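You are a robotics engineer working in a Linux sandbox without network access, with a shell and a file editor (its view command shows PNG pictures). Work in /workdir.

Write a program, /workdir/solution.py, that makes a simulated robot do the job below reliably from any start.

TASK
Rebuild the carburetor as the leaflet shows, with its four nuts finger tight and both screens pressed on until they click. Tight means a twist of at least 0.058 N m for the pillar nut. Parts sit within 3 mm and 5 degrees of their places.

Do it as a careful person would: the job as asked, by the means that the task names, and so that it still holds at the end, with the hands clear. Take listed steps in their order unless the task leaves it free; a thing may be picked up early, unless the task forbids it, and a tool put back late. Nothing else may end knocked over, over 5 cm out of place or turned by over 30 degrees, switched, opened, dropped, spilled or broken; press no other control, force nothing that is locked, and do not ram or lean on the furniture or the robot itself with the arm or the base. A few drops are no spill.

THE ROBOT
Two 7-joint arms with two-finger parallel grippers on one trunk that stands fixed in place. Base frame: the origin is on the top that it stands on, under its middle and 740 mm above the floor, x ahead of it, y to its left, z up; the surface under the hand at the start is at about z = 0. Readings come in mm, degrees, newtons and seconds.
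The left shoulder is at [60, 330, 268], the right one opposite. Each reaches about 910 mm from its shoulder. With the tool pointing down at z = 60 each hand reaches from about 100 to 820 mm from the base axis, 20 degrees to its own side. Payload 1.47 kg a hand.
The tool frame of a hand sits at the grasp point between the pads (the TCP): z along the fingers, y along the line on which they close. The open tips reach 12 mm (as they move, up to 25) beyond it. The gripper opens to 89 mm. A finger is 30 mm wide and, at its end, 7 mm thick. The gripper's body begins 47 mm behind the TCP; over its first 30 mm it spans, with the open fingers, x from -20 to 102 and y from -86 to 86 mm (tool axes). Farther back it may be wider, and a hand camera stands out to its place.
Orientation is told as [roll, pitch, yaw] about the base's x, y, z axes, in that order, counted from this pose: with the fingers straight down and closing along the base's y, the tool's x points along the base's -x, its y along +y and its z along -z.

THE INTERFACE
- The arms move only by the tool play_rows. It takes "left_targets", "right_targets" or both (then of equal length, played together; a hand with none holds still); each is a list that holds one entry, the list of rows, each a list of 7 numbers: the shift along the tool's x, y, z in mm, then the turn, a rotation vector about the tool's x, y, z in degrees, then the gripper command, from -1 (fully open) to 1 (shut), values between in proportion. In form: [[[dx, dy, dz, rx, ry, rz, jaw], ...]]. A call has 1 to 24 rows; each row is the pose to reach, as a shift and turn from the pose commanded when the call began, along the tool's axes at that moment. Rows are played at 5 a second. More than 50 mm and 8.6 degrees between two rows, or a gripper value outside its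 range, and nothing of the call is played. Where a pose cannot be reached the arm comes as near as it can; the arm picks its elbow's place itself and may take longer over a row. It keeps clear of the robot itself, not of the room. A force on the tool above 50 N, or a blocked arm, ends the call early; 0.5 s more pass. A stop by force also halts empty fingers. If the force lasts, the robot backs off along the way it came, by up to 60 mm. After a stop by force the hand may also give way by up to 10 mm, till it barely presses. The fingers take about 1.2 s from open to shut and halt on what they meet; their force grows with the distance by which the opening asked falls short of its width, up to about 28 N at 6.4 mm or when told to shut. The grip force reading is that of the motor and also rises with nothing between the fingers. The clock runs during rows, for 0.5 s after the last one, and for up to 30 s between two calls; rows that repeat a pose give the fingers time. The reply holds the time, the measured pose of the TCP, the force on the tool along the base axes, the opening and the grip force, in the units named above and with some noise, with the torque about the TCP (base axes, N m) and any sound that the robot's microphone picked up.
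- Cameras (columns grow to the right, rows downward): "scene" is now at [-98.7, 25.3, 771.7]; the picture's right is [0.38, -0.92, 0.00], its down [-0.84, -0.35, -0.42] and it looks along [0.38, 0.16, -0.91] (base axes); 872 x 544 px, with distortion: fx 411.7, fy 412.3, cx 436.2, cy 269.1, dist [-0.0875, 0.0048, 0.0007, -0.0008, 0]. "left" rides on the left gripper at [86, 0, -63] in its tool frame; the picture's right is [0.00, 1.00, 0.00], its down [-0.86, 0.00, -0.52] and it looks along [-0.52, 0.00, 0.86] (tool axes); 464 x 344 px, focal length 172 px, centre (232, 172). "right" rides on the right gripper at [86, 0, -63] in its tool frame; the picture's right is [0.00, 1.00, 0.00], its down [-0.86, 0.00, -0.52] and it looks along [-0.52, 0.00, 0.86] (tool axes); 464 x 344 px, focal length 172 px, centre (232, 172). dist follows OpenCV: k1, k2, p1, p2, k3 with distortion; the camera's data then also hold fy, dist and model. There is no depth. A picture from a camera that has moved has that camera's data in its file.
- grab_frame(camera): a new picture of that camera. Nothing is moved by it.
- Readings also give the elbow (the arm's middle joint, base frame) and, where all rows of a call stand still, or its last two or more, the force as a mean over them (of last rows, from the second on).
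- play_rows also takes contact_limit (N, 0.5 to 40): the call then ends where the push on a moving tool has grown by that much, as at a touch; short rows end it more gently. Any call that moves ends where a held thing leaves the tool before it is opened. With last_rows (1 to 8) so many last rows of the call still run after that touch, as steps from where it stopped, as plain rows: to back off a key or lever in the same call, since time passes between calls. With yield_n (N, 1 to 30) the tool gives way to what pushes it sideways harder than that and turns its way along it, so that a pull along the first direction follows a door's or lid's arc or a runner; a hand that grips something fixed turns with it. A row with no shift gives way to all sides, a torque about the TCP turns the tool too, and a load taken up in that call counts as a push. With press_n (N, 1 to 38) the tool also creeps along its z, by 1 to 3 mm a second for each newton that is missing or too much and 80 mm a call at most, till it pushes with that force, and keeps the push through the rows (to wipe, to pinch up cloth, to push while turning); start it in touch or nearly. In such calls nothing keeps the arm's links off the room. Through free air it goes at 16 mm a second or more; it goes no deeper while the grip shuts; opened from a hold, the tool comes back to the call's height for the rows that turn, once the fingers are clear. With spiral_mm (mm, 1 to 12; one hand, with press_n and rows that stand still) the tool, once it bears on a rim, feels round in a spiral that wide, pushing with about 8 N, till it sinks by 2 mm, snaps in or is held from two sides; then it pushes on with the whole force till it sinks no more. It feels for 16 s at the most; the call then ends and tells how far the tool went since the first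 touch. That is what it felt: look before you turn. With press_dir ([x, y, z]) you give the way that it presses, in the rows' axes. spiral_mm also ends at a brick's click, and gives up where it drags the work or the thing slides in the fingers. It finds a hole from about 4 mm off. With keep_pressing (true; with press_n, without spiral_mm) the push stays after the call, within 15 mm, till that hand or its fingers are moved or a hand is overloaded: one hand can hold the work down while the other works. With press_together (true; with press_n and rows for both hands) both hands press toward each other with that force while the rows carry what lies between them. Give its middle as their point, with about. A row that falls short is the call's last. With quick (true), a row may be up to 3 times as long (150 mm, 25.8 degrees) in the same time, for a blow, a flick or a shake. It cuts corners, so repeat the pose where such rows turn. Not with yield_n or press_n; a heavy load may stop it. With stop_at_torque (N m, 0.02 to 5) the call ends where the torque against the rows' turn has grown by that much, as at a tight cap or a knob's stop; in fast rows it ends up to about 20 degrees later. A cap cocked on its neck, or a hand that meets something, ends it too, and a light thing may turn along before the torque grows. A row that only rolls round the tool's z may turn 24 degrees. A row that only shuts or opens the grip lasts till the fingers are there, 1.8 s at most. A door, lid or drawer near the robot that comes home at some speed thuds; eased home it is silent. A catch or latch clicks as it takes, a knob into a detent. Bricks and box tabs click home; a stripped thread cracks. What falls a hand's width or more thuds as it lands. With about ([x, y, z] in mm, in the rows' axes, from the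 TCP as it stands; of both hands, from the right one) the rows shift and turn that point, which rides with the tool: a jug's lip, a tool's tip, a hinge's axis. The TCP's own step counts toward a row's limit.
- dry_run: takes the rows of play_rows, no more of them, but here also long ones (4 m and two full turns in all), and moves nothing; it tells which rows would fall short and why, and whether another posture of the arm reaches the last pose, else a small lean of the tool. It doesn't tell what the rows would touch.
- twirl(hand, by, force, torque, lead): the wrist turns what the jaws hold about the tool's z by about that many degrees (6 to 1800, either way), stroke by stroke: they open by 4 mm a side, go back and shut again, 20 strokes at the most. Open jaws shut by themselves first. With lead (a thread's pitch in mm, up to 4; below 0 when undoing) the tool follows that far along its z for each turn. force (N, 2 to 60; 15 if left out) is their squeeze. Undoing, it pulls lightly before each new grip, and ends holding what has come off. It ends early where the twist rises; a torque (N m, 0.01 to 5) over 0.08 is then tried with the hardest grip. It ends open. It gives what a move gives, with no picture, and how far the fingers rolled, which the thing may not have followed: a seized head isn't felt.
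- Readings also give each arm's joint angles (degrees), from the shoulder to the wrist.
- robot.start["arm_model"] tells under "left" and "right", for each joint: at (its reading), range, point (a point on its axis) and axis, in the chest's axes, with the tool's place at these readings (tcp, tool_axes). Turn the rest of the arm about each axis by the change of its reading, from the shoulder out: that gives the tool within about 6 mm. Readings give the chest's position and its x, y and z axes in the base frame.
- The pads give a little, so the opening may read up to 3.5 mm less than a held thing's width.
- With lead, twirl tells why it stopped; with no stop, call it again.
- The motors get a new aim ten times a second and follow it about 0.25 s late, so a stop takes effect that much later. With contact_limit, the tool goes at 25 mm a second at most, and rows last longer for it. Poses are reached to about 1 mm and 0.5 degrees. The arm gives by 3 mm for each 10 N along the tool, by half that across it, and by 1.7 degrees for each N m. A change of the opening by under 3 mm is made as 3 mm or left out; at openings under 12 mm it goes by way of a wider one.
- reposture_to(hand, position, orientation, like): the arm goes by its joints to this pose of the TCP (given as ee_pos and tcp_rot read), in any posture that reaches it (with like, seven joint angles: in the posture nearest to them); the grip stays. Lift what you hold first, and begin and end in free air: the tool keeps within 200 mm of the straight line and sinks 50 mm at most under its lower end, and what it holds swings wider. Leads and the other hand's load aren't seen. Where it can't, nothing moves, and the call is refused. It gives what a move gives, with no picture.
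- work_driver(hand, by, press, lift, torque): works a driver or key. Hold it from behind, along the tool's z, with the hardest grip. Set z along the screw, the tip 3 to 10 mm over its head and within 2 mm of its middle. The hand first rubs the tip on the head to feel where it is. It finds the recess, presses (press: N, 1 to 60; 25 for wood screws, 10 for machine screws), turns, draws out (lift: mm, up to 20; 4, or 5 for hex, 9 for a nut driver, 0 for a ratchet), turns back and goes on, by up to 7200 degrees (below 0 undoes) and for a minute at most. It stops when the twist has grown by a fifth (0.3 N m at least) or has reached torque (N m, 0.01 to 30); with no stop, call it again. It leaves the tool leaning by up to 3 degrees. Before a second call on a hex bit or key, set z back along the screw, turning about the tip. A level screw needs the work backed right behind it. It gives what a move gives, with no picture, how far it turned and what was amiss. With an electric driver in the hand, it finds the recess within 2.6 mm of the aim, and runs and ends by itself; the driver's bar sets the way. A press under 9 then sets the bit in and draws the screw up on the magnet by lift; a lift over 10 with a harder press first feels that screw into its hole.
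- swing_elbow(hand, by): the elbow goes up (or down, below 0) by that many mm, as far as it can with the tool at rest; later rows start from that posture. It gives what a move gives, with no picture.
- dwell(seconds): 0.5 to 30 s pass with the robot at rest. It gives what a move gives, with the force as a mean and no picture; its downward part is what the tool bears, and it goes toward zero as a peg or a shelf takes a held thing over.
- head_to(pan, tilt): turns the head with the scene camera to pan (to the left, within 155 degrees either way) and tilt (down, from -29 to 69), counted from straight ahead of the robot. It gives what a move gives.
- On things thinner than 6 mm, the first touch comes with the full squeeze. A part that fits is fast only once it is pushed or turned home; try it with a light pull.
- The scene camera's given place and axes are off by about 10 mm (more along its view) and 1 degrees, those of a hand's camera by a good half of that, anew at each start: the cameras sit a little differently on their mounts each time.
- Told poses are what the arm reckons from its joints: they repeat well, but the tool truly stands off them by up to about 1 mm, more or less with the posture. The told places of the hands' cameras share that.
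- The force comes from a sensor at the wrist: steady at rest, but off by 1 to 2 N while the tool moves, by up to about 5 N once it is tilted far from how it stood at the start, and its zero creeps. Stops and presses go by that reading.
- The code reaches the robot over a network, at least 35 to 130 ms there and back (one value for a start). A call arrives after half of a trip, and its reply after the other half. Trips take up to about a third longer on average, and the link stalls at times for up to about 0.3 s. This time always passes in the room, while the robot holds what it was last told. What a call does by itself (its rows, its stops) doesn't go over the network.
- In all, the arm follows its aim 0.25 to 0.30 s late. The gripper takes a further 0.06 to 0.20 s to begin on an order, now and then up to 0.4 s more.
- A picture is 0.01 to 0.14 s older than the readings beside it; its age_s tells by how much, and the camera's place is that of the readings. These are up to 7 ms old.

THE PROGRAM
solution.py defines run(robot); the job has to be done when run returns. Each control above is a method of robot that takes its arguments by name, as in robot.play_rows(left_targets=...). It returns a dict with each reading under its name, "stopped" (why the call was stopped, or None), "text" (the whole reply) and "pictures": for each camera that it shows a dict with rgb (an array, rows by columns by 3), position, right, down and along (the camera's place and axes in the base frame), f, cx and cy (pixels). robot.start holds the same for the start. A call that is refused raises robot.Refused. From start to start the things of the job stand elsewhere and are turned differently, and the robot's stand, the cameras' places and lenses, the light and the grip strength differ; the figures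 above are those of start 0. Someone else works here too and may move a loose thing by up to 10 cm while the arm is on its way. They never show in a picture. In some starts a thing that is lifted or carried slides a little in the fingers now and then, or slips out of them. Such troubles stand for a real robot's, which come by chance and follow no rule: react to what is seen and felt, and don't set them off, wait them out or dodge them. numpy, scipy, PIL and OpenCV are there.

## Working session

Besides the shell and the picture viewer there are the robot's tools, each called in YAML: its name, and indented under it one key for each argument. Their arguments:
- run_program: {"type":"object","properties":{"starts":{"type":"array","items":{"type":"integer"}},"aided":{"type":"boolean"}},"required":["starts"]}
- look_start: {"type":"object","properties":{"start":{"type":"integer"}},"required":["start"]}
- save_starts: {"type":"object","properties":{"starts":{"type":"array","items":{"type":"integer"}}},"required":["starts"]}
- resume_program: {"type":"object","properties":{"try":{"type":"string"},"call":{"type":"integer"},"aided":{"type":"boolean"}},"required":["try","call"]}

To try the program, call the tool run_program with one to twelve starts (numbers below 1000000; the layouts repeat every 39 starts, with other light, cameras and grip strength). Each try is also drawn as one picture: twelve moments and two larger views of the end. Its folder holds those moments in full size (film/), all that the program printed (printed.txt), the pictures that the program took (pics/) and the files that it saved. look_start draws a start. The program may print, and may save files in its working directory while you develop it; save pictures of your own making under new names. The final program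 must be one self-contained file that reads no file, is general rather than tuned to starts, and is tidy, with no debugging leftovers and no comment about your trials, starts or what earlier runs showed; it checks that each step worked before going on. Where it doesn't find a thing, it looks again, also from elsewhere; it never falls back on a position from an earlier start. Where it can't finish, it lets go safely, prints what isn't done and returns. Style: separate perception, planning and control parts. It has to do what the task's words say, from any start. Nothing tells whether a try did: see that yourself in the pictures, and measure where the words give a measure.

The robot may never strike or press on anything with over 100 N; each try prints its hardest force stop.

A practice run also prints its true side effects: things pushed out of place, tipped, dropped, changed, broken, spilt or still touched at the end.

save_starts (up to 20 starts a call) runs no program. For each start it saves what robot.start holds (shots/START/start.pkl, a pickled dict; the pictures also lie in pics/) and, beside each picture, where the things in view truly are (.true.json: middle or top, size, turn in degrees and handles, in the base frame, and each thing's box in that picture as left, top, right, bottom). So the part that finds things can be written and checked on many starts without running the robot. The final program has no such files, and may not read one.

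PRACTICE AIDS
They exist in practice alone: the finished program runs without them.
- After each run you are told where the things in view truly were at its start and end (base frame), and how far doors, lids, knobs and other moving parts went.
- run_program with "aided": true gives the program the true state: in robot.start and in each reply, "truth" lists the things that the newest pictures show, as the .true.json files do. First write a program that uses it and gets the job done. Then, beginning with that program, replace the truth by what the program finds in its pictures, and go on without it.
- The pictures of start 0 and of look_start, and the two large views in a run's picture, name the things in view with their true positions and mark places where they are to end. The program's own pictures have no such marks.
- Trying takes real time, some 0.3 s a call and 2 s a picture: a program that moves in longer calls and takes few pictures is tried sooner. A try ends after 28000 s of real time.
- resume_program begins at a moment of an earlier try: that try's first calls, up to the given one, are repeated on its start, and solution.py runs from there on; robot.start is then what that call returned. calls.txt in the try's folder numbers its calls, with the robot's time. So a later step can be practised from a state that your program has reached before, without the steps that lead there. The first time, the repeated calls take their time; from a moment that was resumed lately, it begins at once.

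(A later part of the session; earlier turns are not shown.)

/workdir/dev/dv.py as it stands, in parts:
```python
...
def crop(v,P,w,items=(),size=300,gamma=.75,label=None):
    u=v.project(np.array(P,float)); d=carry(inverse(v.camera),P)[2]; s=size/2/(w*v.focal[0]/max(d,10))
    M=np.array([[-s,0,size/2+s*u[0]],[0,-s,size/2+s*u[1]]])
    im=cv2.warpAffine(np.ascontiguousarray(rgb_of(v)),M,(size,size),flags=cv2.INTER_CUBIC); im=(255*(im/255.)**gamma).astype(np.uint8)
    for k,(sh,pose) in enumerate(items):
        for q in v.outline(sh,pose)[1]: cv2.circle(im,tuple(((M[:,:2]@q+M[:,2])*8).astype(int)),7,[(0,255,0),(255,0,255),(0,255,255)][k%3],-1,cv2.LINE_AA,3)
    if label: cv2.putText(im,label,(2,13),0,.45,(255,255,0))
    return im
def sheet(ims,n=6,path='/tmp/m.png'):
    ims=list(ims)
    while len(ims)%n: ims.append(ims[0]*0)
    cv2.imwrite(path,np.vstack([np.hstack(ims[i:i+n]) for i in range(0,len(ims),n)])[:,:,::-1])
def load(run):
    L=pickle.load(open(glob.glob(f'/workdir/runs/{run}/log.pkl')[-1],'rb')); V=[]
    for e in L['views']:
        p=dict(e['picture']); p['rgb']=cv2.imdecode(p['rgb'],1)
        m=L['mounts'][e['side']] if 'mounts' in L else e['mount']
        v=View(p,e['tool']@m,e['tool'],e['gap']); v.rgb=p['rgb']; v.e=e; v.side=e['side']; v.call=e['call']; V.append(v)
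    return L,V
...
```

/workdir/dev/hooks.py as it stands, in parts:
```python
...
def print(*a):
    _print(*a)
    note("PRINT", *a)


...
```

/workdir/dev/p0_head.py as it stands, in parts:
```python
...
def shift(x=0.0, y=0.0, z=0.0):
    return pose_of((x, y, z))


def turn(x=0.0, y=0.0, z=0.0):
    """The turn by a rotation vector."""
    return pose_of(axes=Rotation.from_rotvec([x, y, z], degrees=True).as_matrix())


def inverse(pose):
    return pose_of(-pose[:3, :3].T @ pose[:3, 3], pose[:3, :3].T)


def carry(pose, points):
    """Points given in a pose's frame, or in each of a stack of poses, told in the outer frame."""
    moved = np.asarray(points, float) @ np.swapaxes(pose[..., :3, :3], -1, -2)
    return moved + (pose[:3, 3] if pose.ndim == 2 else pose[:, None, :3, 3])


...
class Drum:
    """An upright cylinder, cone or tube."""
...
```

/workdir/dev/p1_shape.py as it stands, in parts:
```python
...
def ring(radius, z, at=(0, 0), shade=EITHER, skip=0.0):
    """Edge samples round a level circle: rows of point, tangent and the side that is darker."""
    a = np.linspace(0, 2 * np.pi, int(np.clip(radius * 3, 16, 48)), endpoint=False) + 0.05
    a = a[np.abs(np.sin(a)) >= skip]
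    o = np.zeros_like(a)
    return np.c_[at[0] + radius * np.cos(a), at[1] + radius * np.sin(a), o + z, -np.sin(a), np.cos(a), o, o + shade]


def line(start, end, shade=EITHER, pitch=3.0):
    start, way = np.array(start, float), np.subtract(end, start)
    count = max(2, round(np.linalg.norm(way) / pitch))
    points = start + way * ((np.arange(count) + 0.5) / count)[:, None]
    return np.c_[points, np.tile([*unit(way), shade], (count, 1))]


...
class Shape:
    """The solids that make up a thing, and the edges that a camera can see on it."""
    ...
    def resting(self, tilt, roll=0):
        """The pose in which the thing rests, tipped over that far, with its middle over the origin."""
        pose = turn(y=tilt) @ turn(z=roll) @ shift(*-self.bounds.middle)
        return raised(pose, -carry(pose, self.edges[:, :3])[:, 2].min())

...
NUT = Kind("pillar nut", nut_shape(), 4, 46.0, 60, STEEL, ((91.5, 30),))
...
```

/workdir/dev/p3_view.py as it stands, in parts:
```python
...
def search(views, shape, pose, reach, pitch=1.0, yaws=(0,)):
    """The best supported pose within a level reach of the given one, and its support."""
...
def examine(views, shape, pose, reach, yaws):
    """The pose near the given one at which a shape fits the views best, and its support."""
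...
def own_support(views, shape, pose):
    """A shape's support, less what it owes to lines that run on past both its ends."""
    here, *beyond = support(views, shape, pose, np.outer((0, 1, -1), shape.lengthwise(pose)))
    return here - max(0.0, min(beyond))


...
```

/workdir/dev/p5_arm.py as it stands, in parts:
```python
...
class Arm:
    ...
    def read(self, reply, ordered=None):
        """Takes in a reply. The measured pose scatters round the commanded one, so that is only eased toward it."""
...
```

View /tmp/m.png

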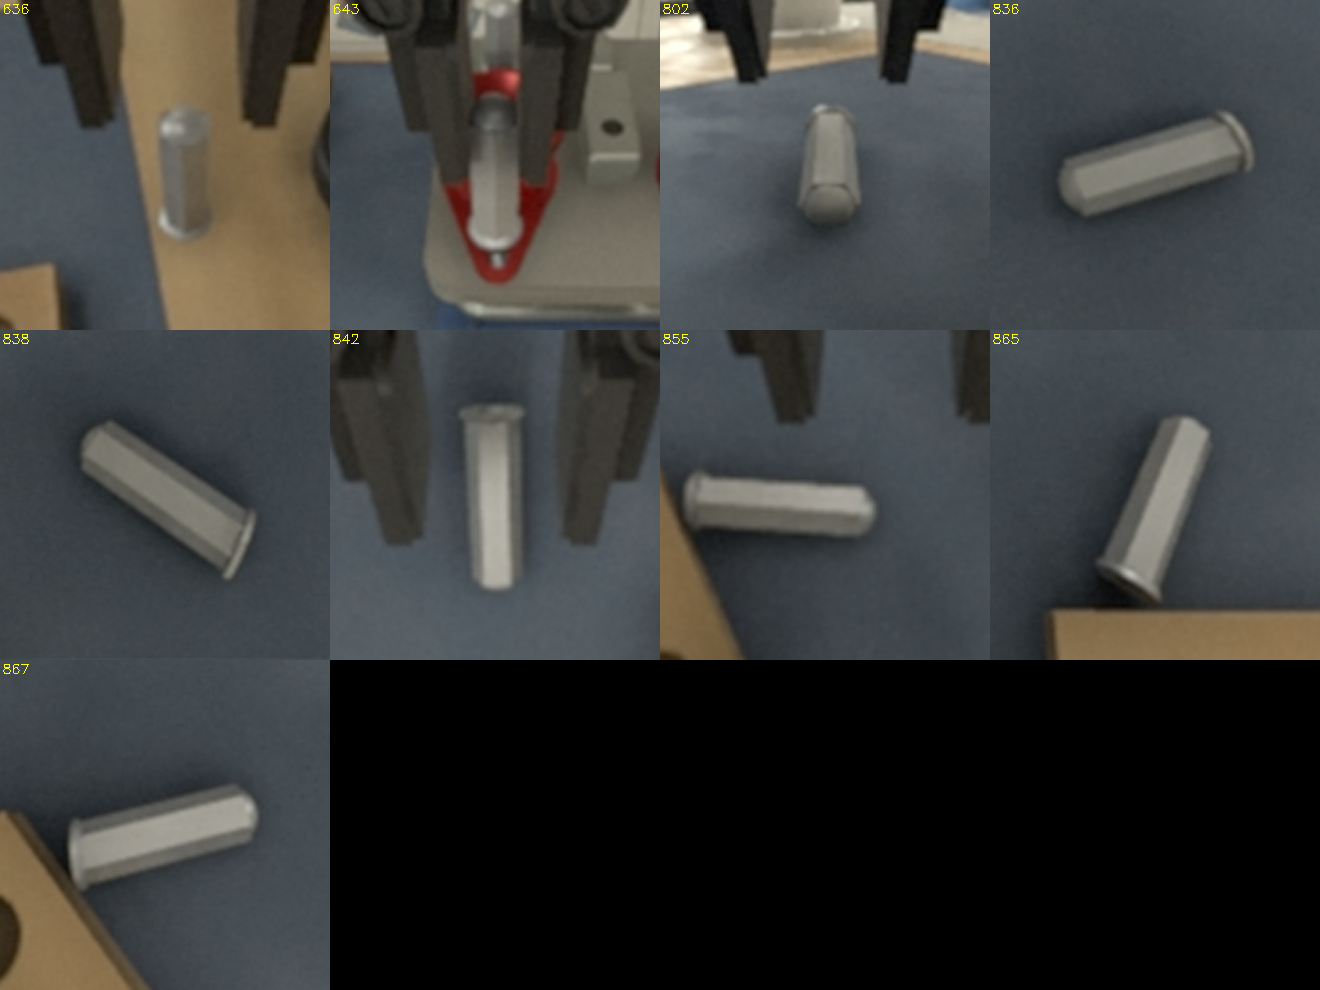

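```bash
cd /workdir/dev; cat > evnut.py <<'E'
exec(open('dv.py').read())
def note(*a): pass
CASES=[('033_start7',c,at) for c,at in ((696,(153.4,99)),(760,(217,133.3)),(780,(275,152.7)),(799,(291,204)),(819,(277.5,220.4)),(838,(305,246.3)),(867,(346.4,200)))]
_L={}
def close(run,call,at):
    if run not in _L: _L[run]=load(run)
    L,V=_L[run]
    for v in V: v.white=L['whites'][v.side]
    return [v for v in V if call-4<v.call<=call]
def flips(views,shape,at,fall=(91.5,30)):
    rest=shape.resting(*fall)
    pose,_=search(views,shape,shift(*at)@rest,7.5,1.5,range(0,360,6))
    pivot=shift(*carry(pose,shape.bounds.middle)); out=[]
    for flip in (0,180):
        f,_=examine(views,shape,pivot@turn(z=flip)@inverse(pivot)@pose,5,range(-6,7,2))
        out.append((own_support(views,shape,f),f))
    return out
E
cat > /tmp/a.py <<'E'
exec(open('evnut.py').read())
ims=[]
for run,call,at in CASES[1:]:
    views=close(run,call,at); F=flips(views,NUT.shape.fallen,at)
    for s,f in F:
        ims+=[crop(v,(*at,6),34,[(NUT.shape.fallen,f)],label=f"{call} {s:.2f}",size=340) for v in views[:1]]
sheet(ims,4)
E
python3 - < /tmp/a.py; grep -h "recognise pillar" ../runs/022_start5/notes.txt ../runs/021_start5/notes.txt| cut -c1-170
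```

```text
[79 157s]   recognise pillar nut [168.25 361.22] 6 [(np.float64(0.09), 0), (np.float64(0.65), 88), (np.float64(0.64), 89)]
[474 1170s]   recognise pillar nut [350.58 342.59] 2 [(np.float64(0.61), 0), (np.float64(0.16), 88), (np.float64(0.13), 88)]
[525 1404s]   recognise pillar nut [168.64 360.06] 6 [(np.float64(0.09), 0), (np.float64(0.68), 88), (np.float64(0.64), 88)]
[80 162s]   recognise pillar nut [169.12 360.07] 6 [(np.float64(0.07), 0), (np.float64(0.67), 88), (np.float64(0.65), 88)]
```

View /tmp/m.png

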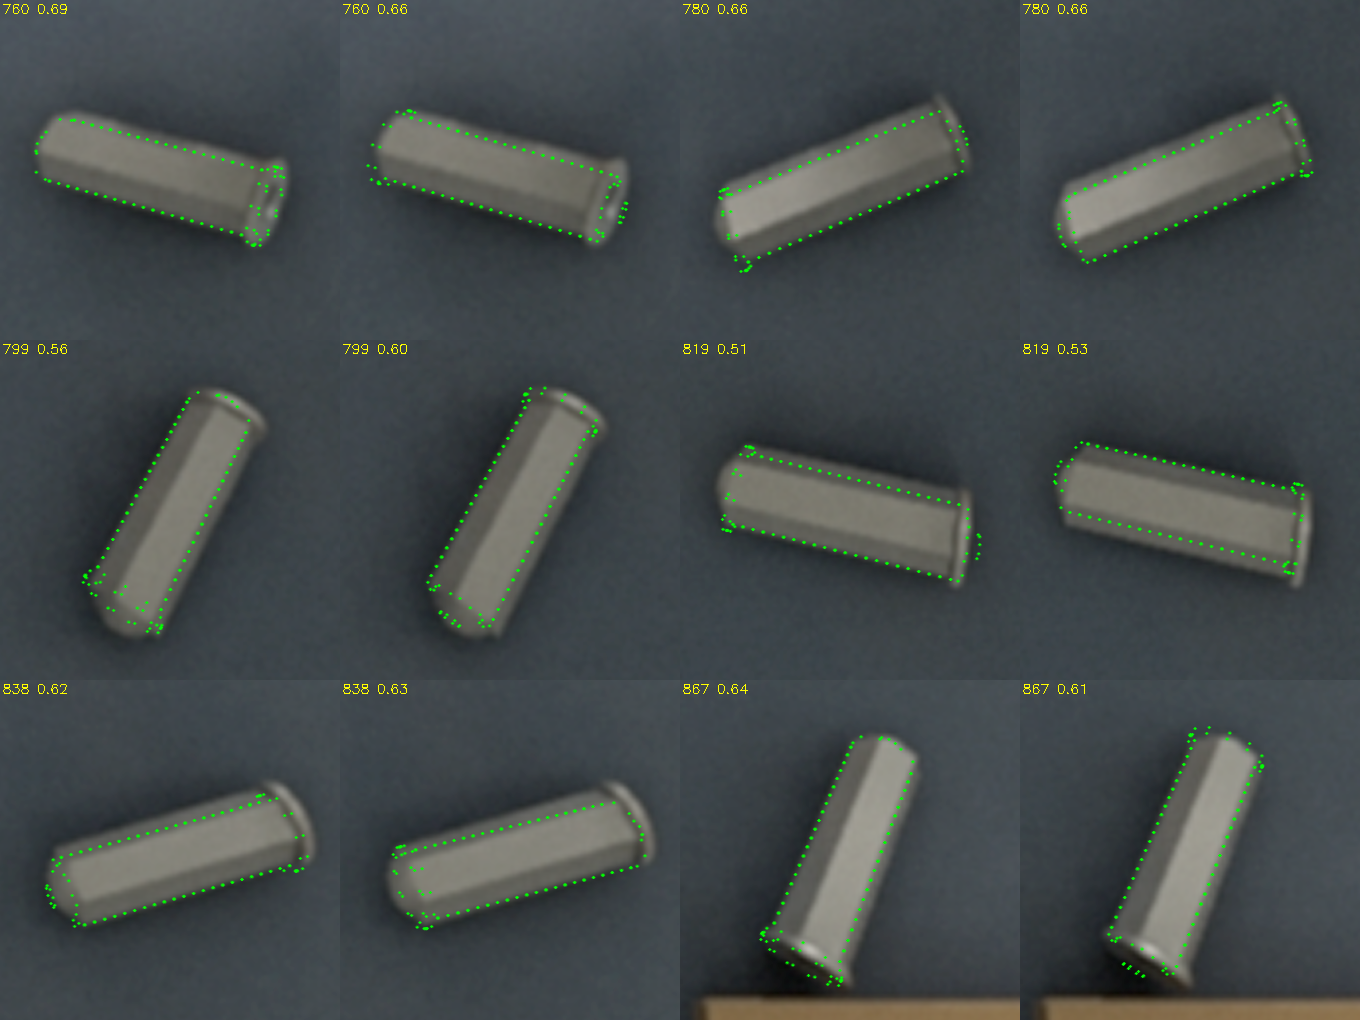

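```bash
cd /workdir/dev; cat >> evnut.py <<'E'
CASES+=[('022_start5',525,(168.6,360))]
def model(R=8.0,t=1.5,pitch=4,dome=(),rep=1):
    corners=[(6.9*np.cos(a),6.9*np.sin(a)) for a in np.radians(np.arange(0,361,60))]
    edges=[ring(R,t),ring(R,0.1)]*rep+[line((*a,46),(*b,46),pitch=1.6) for a,b in zip(corners,corners[1:])]
    edges+=[line((*a,5),(*a,44),pitch=pitch) for a in corners[:6]]+[ring(r,z) for r,z in dome]
    return Shape([Drum(6.2,0,46),Drum(5,46,49,top_radius=2),Drum(R-0.1,0,t)],edges)
E
cat > /tmp/a.py <<'E'
exec(open('evnut.py').read())
VS=[(close(*c) if c[0][2]=='3' else [v for v in (close(*c) and _L[c[0]][1]) if 512<v.call<=525],c[2]) for c in CASES]
ims=[]
for R,t,tilt in ((7.5,1.5,91.8),(8,1.5,92.4),(8.4,1.5,92.9),(8,1,92.4),(8,2,92.4),(8,1.5,90)):
    sh=model(R,t); out=[]
    for views,at in VS:
        F=sorted(flips(views,sh,at,(tilt,30)),key=lambda f:-f[0])
        out.append(f"{F[0][0]:.2f}/{F[1][0]:.2f} {np.degrees(np.arctan2(F[0][1][1,2],F[0][1][0,2])):4.0f}")
        if (R,t,tilt)==(8,1.5,92.4): ims.append(crop(views[0],(*at,6),34,[(sh,F[0][1])],size=340))
    print(R,t,tilt,' | '.join(out),flush=True)
sheet(ims,4)
E
python3 - < /tmp/a.py
```

```text
7.5 1.5 91.8 0.60/0.56  -67 | 0.66/0.50  -60 | 0.65/0.52  -70 | 0.67/0.58  -37 | 0.65/0.58  -56 | 0.65/0.56  -75 | 0.62/0.59  -32 | 0.52/0.47 -171
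8 1.5 92.4 0.56/0.51  -67 | 0.66/0.47  -60 | 0.65/0.47  -70 | 0.65/0.54  -37 | 0.63/0.55  -56 | 0.63/0.54  -75 | 0.59/0.58  -32 | 0.50/0.47 -171
8.4 1.5 92.9 0.54/0.48  -67 | 0.66/0.46  -60 | 0.63/0.49  -70 | 0.64/0.52  -37 | 0.63/0.52  -56 | 0.62/0.51  -75 | 0.57/0.56  -32 | 0.49/0.47 -171
8 1 92.4 0.56/0.52  -67 | 0.67/0.48  -60 | 0.66/0.50  -70 | 0.67/0.55  -37 | 0.63/0.56  -56 | 0.63/0.54  -75 | 0.61/0.60  148 | 0.51/0.49 -170
8 2 92.4 0.56/0.50  -67 | 0.64/0.49  -60 | 0.63/0.50  -70 | 0.64/0.52  -37 | 0.63/0.54  -56 | 0.63/0.52  -75 | 0.58/0.57  -32 | 0.49/0.46 -171
8 1.5 90 0.59/0.54  -67 | 0.64/0.49  -60 | 0.63/0.54  -69 | 0.65/0.53  -38 | 0.63/0.54  -56 | 0.60/0.54  -75 | 0.62/0.60  -32 | 0.51/0.47 -171
```

View /tmp/m.png

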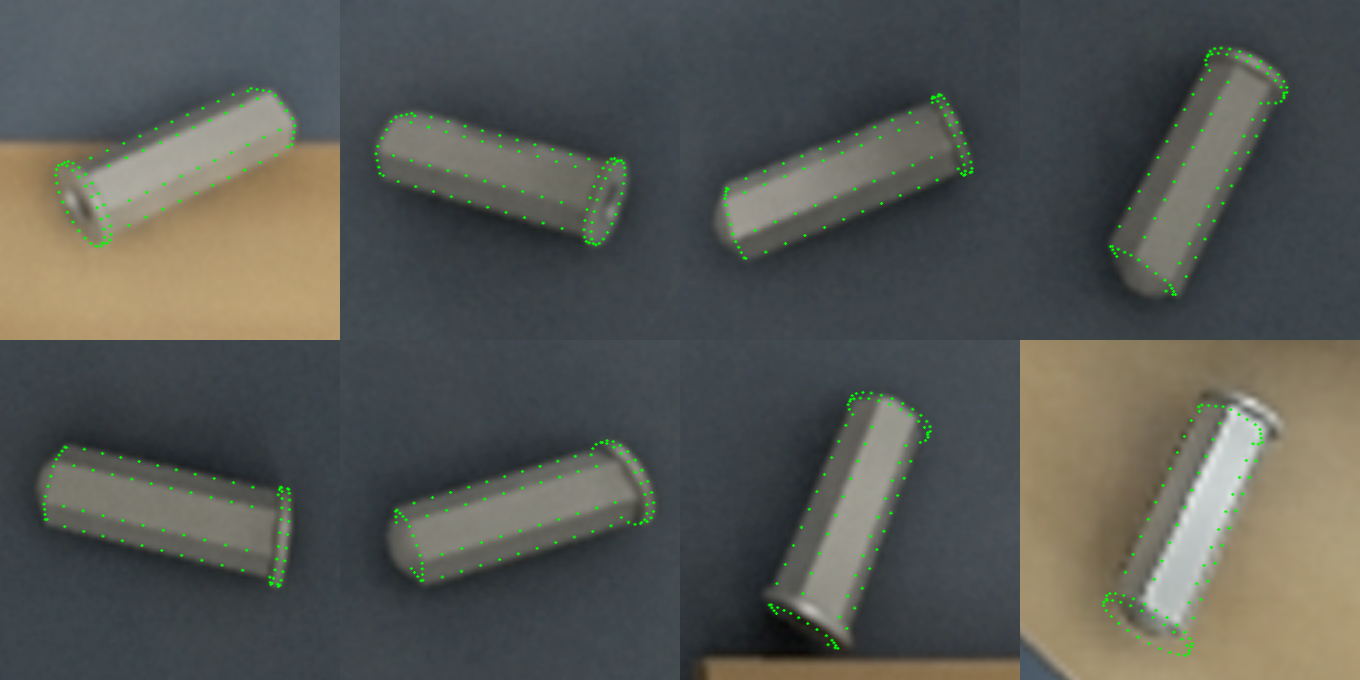

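```bash
cd /workdir/dev; wc -l p*.py hooks.py; cat build.sh; cat p0_head.py p1_shape.py
```

```text
   130 p0_head.py
   267 p1_shape.py
    38 p2_hand.py
   524 p3_view.py
   654 p4_plan.py
   160 p5_arm.py
   148 p6_crew.py
   383 p7_job.py
   120 hooks.py
  2424 total
#!/bin/bash
# build.sh dev [extra.py] | final
cd /workdir/dev
if [ "$1" = final ]; then cat p[0-9]_*.py | python3 strip_notes.py > ../solution.py; else cat p[0-9]_*.py $2 hooks.py > ../solution.py; fi
python3 -m py_compile ../solution.py && wc -l ../solution.py; rm -rf ../__pycache__
"""Rebuilds the carburetor: finds the body and its parts, then fits them in the leaflet's order.

Lengths are in mm and angles in degrees. A pose is a 4 x 4 matrix in the robot's base frame.
"""
from copy import copy
from dataclasses import dataclass, replace
from functools import cached_property, lru_cache

import cv2
import numpy as np
from scipy.spatial.transform import Rotation

# ======================================================================================
# Geometry
# ======================================================================================

UP = np.array([0.0, 0.0, 1.0])


def unit(v):
    return v / np.maximum(np.linalg.norm(v, axis=-1, keepdims=True), 1e-12)


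def wrap(angle, period=360):
    return (angle + period / 2) % period - period / 2


def pose_of(position=(0, 0, 0), axes=np.eye(3)):
    pose = np.eye(4)
    pose[:3, :3], pose[:3, 3] = axes, position
    return pose


def shift(x=0.0, y=0.0, z=0.0):
    return pose_of((x, y, z))


def turn(x=0.0, y=0.0, z=0.0):
    """The turn by a rotation vector."""
    return pose_of(axes=Rotation.from_rotvec([x, y, z], degrees=True).as_matrix())


def inverse(pose):
    return pose_of(-pose[:3, :3].T @ pose[:3, 3], pose[:3, :3].T)


def carry(pose, points):
    """Points given in a pose's frame, or in each of a stack of poses, told in the outer frame."""
    moved = np.asarray(points, float) @ np.swapaxes(pose[..., :3, :3], -1, -2)
    return moved + (pose[:3, 3] if pose.ndim == 2 else pose[:, None, :3, 3])


def nudged(pose, step):
    """The pose shifted by step[:3] and turned about its own origin by step[3:], in the outer axes."""
    return pose_of(pose[:3, 3] + step[:3], turn(*step[3:6])[:3, :3] @ pose[:3, :3])


def raised(pose, by):
    return shift(z=by) @ pose


def between(a, b, share):
    """The pose that lies that share of the way from a to b."""
    return nudged(a, share * np.r_[b[:3, 3] - a[:3, 3], rotation_vector(b @ inverse(a))])


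def rotation_vector(pose):
    return Rotation.from_matrix(pose[:3, :3]).as_rotvec(degrees=True)


def heading(pose):
    return np.degrees(np.arctan2(pose[1, 0], pose[0, 0]))


def lean(pose):
    """The angle between a pose's z and the vertical, either way up."""
    return np.degrees(np.arccos(min(1.0, abs(pose[2, 2]))))


def apart(a, b):
    """The level distance between two poses."""
    return float(np.linalg.norm(a[:2, 3] - b[:2, 3]))


class Box:
    """A solid between two corners."""

    def __init__(self, low, high):
        self.low, self.high = np.minimum(low, high), np.maximum(low, high)
        self.middle, self.half = (self.low + self.high) / 2, (self.high - self.low) / 2
        self.span = np.linalg.norm(np.abs(self.middle) + self.half)

    def skin(self, pitch):
        """Points spread over the box's faces."""
        ticks = [np.linspace(-1, 1, max(2, int(np.ceil(2 * half / pitch)) + 1)) for half in self.half]
        grid = np.stack(np.meshgrid(*ticks), -1).reshape(-1, 3)
        return self.middle + self.half * grid[np.abs(grid).max(1) == 1]

    def distance(self, points):
        d = np.abs(points - self.middle) - self.half
        return np.linalg.norm(np.maximum(d, 0), axis=-1) + np.minimum(d.max(-1), 0)

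    def blocks(self, eye, points):
        """Which points the box hides from the eye."""
        way = points - eye
        way = np.where(np.abs(way) < 1e-9, 1e-9, way)
        a, b = (self.low - eye) / way, (self.high - eye) / way
        enter, leave = np.minimum(a, b).max(-1), np.maximum(a, b).min(-1)
        return (enter < leave) & (enter < 1) & (leave > 0)


class Drum:
    """An upright cylinder, cone or tube."""

    def __init__(self, radius, foot, top, bore=0.0, top_radius=None, at=(0, 0)):
        self.radius, self.foot, self.top, self.bore, self.at = radius, foot, top, bore, np.array(at, float)
        self.top_radius = radius if top_radius is None else top_radius
        widest = max(radius, self.top_radius)
        self.low, self.high = np.r_[self.at - widest, foot], np.r_[self.at + widest, top]
        self.span = np.hypot(np.hypot(*at) + widest, max(abs(foot), abs(top)))

    def distance(self, points):
        r, z = np.linalg.norm(points[..., :2] - self.at, axis=-1), points[..., 2]
        side = r - np.interp(z, (self.foot, self.top), (self.radius, self.top_radius))
        if self.bore:
            side = np.maximum(side, self.bore - r)
        end = np.maximum(self.foot - z, z - self.top)
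        return np.hypot(np.maximum(side, 0), np.maximum(end, 0)) + np.minimum(np.maximum(side, end), 0)


# ======================================================================================
# What the things look like
# ======================================================================================

DARK_INSIDE, DARK_OUTSIDE, EITHER = 1, -1, 0


def ring(radius, z, at=(0, 0), shade=EITHER, skip=0.0):
    """Edge samples round a level circle: rows of point, tangent and the side that is darker."""
    a = np.linspace(0, 2 * np.pi, int(np.clip(radius * 3, 16, 48)), endpoint=False) + 0.05
    a = a[np.abs(np.sin(a)) >= skip]
    o = np.zeros_like(a)
    return np.c_[at[0] + radius * np.cos(a), at[1] + radius * np.sin(a), o + z, -np.sin(a), np.cos(a), o, o + shade]


def line(start, end, shade=EITHER, pitch=3.0):
    start, way = np.array(start, float), np.subtract(end, start)
    count = max(2, round(np.linalg.norm(way) / pitch))
    points = start + way * ((np.arange(count) + 0.5) / count)[:, None]
    return np.c_[points, np.tile([*unit(way), shade], (count, 1))]


def frame(x0, x1, y0, y1, z, corner=0.0, shade=EITHER, pitch=3.0):
    """Edge samples along a level rectangle, without its rounded corners."""
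    c = corner
    sides = [((x0 + c, y0), (x1 - c, y0)), ((x1, y0 + c), (x1, y1 - c)),
             ((x1 - c, y1), (x0 + c, y1)), ((x0, y1 - c), (x0, y0 + c))]
    return np.vstack([line((*a, z), (*b, z), shade, pitch) for a, b in sides])


class Shape:
    """The solids that make up a thing, and the edges that a camera can see on it."""

    def __init__(self, solids, edges=(np.zeros((0, 7)),), walls=(), coiled=False):
        self.solids, self.edges, self.walls = solids, np.vstack(edges), [(*wall, 0, 0)[:6] for wall in walls]
        self.coiled, self.fuzzy = coiled, False
        self.span = max(solid.span for solid in solids)
        self.bounds = Box(np.min([solid.low for solid in solids], 0), np.max([solid.high for solid in solids], 0))
        self.radius = self.bounds.half[:2].max() * (1.25 if self.bounds.half[:2].min() > 60 else 1)

    def distance(self, points):
        return np.min([solid.distance(points) for solid in self.solids], axis=0)

    @cached_property
    def core(self):
        """Points spread through the inside."""
        ticks = np.linspace(-0.9, 0.9, 9)
        grid = self.bounds.middle + self.bounds.half * np.stack(np.meshgrid(ticks, ticks, ticks), -1).reshape(-1, 3)
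        return grid[self.distance(grid) < -0.5]

    @cached_property
    def fallen(self):
        """The same thing with the edges that show when it lies on its side or stands on its head."""
        solids, edges, walls = [], [], []
        for solid in self.solids:
            if isinstance(solid, Drum):
                solids.append(Drum(solid.radius, solid.foot, solid.top, 0, solid.top_radius, solid.at))
                edges += [ring(solid.radius, solid.foot, solid.at)[::2], ring(solid.top_radius, solid.top, solid.at)[::2]]
                if solid.radius == solid.top_radius:
                    walls += 2 * [(solid.radius, solid.foot + 0.5, solid.top - 0.5, EITHER, *solid.at)]
            else:
                solids.append(solid)
                corners = solid.skin(np.inf)
                edges += [line(a, b) for a in corners for b in corners if (a < b).sum() == 1 and (a <= b).all()]
        shape = Shape(solids, edges, walls)
        shape.fuzzy = self.coiled
        return shape

    def resting(self, tilt, roll=0):
        """The pose in which the thing rests, tipped over that far, with its middle over the origin."""
        pose = turn(y=tilt) @ turn(z=roll) @ shift(*-self.bounds.middle)
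        return raised(pose, -carry(pose, self.edges[:, :3])[:, 2].min())

    def lengthwise(self, pose):
        """The level step that takes the thing, in that pose, just past its own end."""
        return max(2.2 * self.bounds.half[:, None] * pose[:3, :3].T * [1, 1, 0], key=np.linalg.norm)

    def seen_from(self, eye):
        """The fixed edges and the flanks of round walls that the thing itself doesn't hide."""
        edges = [self.edges]
        for radius, foot, top, shade, x, y in self.walls:
            spread = np.arccos(min(1.0, radius / max(np.hypot(eye[0] - x, eye[1] - y), 1e-6)))
            for side in (1, -1):
                a = np.arctan2(eye[1] - y, eye[0] - x) + side * spread
                ends = [(x + radius * np.cos(a), y + radius * np.sin(a), z) for z in (foot, top)]
                edges.append(line(*ends[::side], shade, 2.0))
        edges = np.vstack(edges)
        steps = np.geomspace(0.8, 70, 20)[:, None, None]
        rays = edges[:, :3] + steps * unit(eye - edges[:, :3])
        return edges[self.distance(rays).min(0) > -0.25]


# The body's frame lies on its top face between the barrels, with x toward the float chamber.
DECK = 118.0
BARRELS = [(0, 45), (0, -45)]
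MAIN_WELLS = [(17, 10.5), (17, -10.5)]
IDLE_WELLS = [(-14, 10.5), (-14, -10.5)]
PUMP_WELL = (72, -45)
CHAMBER = (70.2, 23)
STUDS = [(42, 45), (42, -45), (-42, 45), (-42, -45)]
BARE_DECK = [(38, 0, 0), (-35, 0, 0), (38, 20, 0), (-35, 20, 0), (45, -20, 0)]
STUD_TOP = 16.0
COVER_THICK = 6.0
FLANGE_THICK = 5.0


def body_shape():
    edges = [frame(-52, 92, -74, 74, 0, 13, pitch=5), frame(54.4, 86, -11.8, 57.8, 0, 2, DARK_INSIDE),
             ring(8.4, -1, PUMP_WELL, DARK_INSIDE)]
    edges += [ring(19.2, -1, at, DARK_INSIDE, skip=0.35) for at in BARRELS]
    edges += [ring(5.6, -1, at, DARK_INSIDE) for at in MAIN_WELLS]
    edges += [ring(4.7, -1, at, DARK_INSIDE) for at in IDLE_WELLS]
    return Shape([Drum(3.5, 0, STUD_TOP, at=at) for at in STUDS], edges)


def choke_shape():
    return Shape([Drum(18.3, 0, 26, 16.5)],
                 [ring(18.3, 25.5, shade=DARK_INSIDE), ring(18.3, 0.6, shade=DARK_INSIDE)],
                 [(18.3, 1, 25, DARK_INSIDE)])


def booster_shape():
    edges = [ring(15.6, 24, shade=DARK_INSIDE, skip=0.2), ring(18.3, 23, skip=0.3), ring(18.3, 0.7),
             ring(7.3, 23, shade=DARK_OUTSIDE, skip=0.35), ring(5.6, 23, shade=DARK_INSIDE)]
    for s in (1, -1):
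        edges.append(line((s * 22.8, -3.5, 24), (s * 22.8, 3.5, 24), pitch=1.4))
        for t in (1, -1):
            edges.append(line((s * 19, t * 4, 24), (s * 22.5, t * 4, 24), pitch=1.2))
            edges.append(line((s * 8.5, t * 1.6, 22), (s * 14.5, t * 1.6, 22), pitch=2.0))
    tabs = [Box((s * 17, -3.5, 16), (s * 22.8, 3.5, 23.5)) for s in (1, -1)]
    return Shape([Drum(18.3, 0, 23.5, 15.8), Drum(7.2, 4, 22.5, 5.7), *tabs], edges, [(18.3, 1, 22, EITHER)])


def emulsion_shape():
    return Shape([Drum(5, 35, 48), Drum(3.5, 6, 35), Drum(4.6, 0, 6)], [ring(5, 47.6)],
                 [(5, 35, 47, EITHER), (3.5, 21, 31, EITHER)])


def jet_shape():
    return Shape([Drum(4, 16, 28), Drum(2.7, 6, 16), Drum(3.5, 0, 6)], [ring(4.05, 27.5)], [(4.05, 17, 27, EITHER)])


def float_shape():
    return Shape([Box((-32.3, -13.3, 0.7), (32.3, 13.3, 23.1)), Drum(2.5, 25, 34)],
                 [frame(-20, 20, -4.2, 4.2, 26.9, 0.7, DARK_OUTSIDE, 2), frame(-32.3, 32.3, -13.3, 13.3, 23.1, 4, DARK_INSIDE, 4),
                  frame(-32.3, 32.3, -13.3, 13.3, 2, 4, DARK_INSIDE, 4)])


def spring_shape():
    return Shape([Drum(6.6, 0, 19.6)], [ring(7.5, 19.4), ring(5.2, 19.4, shade=DARK_INSIDE), ring(7.5, 0.8)],
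                 [(7.5, 1, 19, EITHER)], coiled=True)


def plunger_shape():
    return Shape([Drum(5.3, 26, 36), Drum(3.8, 12, 26), Drum(7.9, 0, 12)],
                 [ring(5.3, 35.3), ring(7.9, 12), ring(7.9, 0.8)],
                 [(5.3, 27, 35, EITHER), (3.9, 14, 24, EITHER), (7.9, 1, 11, EITHER)])


def cover_shape():
    t = COVER_THICK
    edges = [frame(-52, 92, -74, 74, t, 13, pitch=6), ring(6.5, t, PUMP_WELL, DARK_INSIDE),
             ring(4.9, 24, (10, 0), DARK_INSIDE)]
    edges += [ring(18.2, t, at) for at in BARRELS] + [ring(3.5, t, at, DARK_INSIDE) for at in STUDS]
    return Shape([Box((-52, -74, 0), (92, 74, t)), Box((-6, -11, 0), (46, 11, 24)),
                  Box((56, -10, 0), (84, 56, 14)), Drum(7, 0, 33, at=CHAMBER)], edges)


def trumpet_shape():
    t, edges = FLANGE_THICK, [ring(24.6, 35.3)]
    for s in (1, -1):
        ear = ring(8.5, t, (s * 42, 0))
        edges += [ring(3.2, t, (s * 42, 0)), ear[s * ear[:, 0] > 44]]
        edges += [line((s * 10, k * 22.6, t), (s * 44.5, k * 8.1, t)) for k in (1, -1)]
    return Shape([Drum(20, 0, 22), Drum(20, 22, 35.5, top_radius=24.5), Box((-50, -8, 0), (50, 8, t)),
                  Box((-28, -17, 0), (28, 17, t))], edges)


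def nut_shape():
    corners = [(6.9 * np.cos(a), 6.9 * np.sin(a)) for a in np.radians(np.arange(0, 361, 60))]
    edges = [ring(7.5, 1.5)] + [line((*a, 46), (*b, 46), pitch=1.6) for a, b in zip(corners, corners[1:])]
    edges += [line((*a, 5), (*a, 44), pitch=4) for a in corners[:6]]
    return Shape([Drum(6.2, 0, 46), Drum(5, 46, 49, top_radius=2), Drum(7.4, 0, 1.5)], edges)


def screen_shape():
    return Shape([Drum(28, 0, 12), Drum(23, 12, 15), Drum(22, 15, 21, top_radius=8)],
                 [ring(28, 12, shade=DARK_INSIDE), ring(28, 0.4, shade=DARK_INSIDE), ring(23.1, 15.5, shade=DARK_OUTSIDE)])


RACK_HOLES = [(x, 0) for x in (-69, -23, 23, 69)]
RACK_FLOOR = 4.0


def jet_block_shape():
    holes = [ring(5.4, 21.5, at, DARK_INSIDE) for at in RACK_HOLES]
    return Shape([Box((-88, -18.5, 0), (88, 18.5, 21.5))], [frame(-88, 88, -18.5, 18.5, 21.5, 2, pitch=5), *holes])


def nut_block_shape():
    holes = [ring(8.9, 15.5, (x, y), DARK_INSIDE) for x in (-24, 24) for y in (-24, 24)]
    return Shape([Box((-43, -43, 0), (43, 43, 15.5))], [frame(-43, 43, -43, 43, 15.5, 2, pitch=5), *holes])


@dataclass(frozen=True, eq=False)
class Kind:
    """A sort of thing on the bench."""
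    name: str
    shape: Shape
    count: int
    level: float         # the height at which its clearest edges lie
    period: int = 0      # the turn after which it looks the same; 0 if it is round
    colours: Box = None  # the range of its brightness, warmth and redness, where that helps to tell it
    falls: tuple = ()    # the other ways in which it can come to rest, each a tilt and a roll


BRASS = Box((-1.6, 0.33, -0.05), (0.5, 1.0, 0.4))
STEEL = Box((-1.3, -0.35, -0.2), (0.6, 0.5, 0.2))
BLACK = Box((-3.0, -0.2, -0.1), (-0.7, 0.32, 0.16))
ON_SIDE, ON_HEAD = (90, 0), (180, 0)
CHOKE = Kind("choke tube", choke_shape(), 2, 25.5, 0, BLACK, (ON_SIDE,))
BOOSTER = Kind("booster venturi", booster_shape(), 2, 23.5, 180, BRASS, ((90, 90), (90, 45), (90, 135), ON_HEAD))
EMULSION = Kind("emulsion tube", emulsion_shape(), 2, 47.6, 0, BRASS, (ON_SIDE,))
JET = Kind("idle jet", jet_shape(), 2, 27.5, 0, STEEL, (ON_SIDE,))
FLOAT = Kind("float", float_shape(), 1, 25.0, 180, BLACK, ((90, 90), ON_HEAD))
SPRING = Kind("pump spring", spring_shape(), 1, 19.2, 0, STEEL, (ON_SIDE,))
PLUNGER = Kind("pump plunger", plunger_shape(), 1, 35.3, 0, BRASS, ((96, 0),))
COVER = Kind("cover", cover_shape(), 1, COVER_THICK, 360)
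TRUMPET = Kind("trumpet", trumpet_shape(), 2, 35.3, 180, None, ((90, 90), ON_HEAD))
NUT = Kind("pillar nut", nut_shape(), 4, 46.0, 60, STEEL, ((91.5, 30),))
SCREEN = Kind("screen", screen_shape(), 2, 12.0)
JET_BLOCK = Kind("jet block", jet_block_shape(), 1, 21.5, 180)
NUT_BLOCK = Kind("nut block", nut_block_shape(), 1, 15.5, 90)
LARGE_KINDS = [COVER, JET_BLOCK, NUT_BLOCK, TRUMPET, SCREEN, FLOAT, BOOSTER, CHOKE]
SMALL_KINDS = [NUT, EMULSION, SPRING, PLUNGER, JET]
PARTS = [kind for kind in LARGE_KINDS + SMALL_KINDS if kind not in (JET_BLOCK, NUT_BLOCK)]


@dataclass(eq=False)
class Thing:
    shape: Shape
    pose: np.ndarray
    kind: Kind = None

    @property
    def upright(self):
        return self.pose[2, 2] > 0.9

    @property
    def middle(self):
        return carry(self.pose, self.shape.bounds.middle)

    def distance(self, points):
        return self.shape.distance(carry(inverse(self.pose), points))


BODY = body_shape()
BODY_BLOCK = Shape([Box((-52, -74, -11), (92, 74, 0)), Box((-37, -77, -DECK), (32, 77, 0)), Box((30, -60, -52), (90, 63, 0)),
                    Box((-50.5, -85.5, -DECK), (80.5, 85.5, 10.5 - DECK)), Box((-26, -83, -77), (11, -74, -26))] + BODY.solids)

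# The leaflet's frame lies at the middle of its lower edge and leans back with it.
LEAFLET_LEAN = turn(y=30)
LEAFLET = Shape([Box((0.5, -210, 0), (10, 210, 311))],
                [line((0, -210, 0), (0, 210, 0), pitch=8), line((0, 210, 0), (0, 210, 130), pitch=5),
                 line((0, -210, 130), (0, -210, 0), pitch=5)])
```

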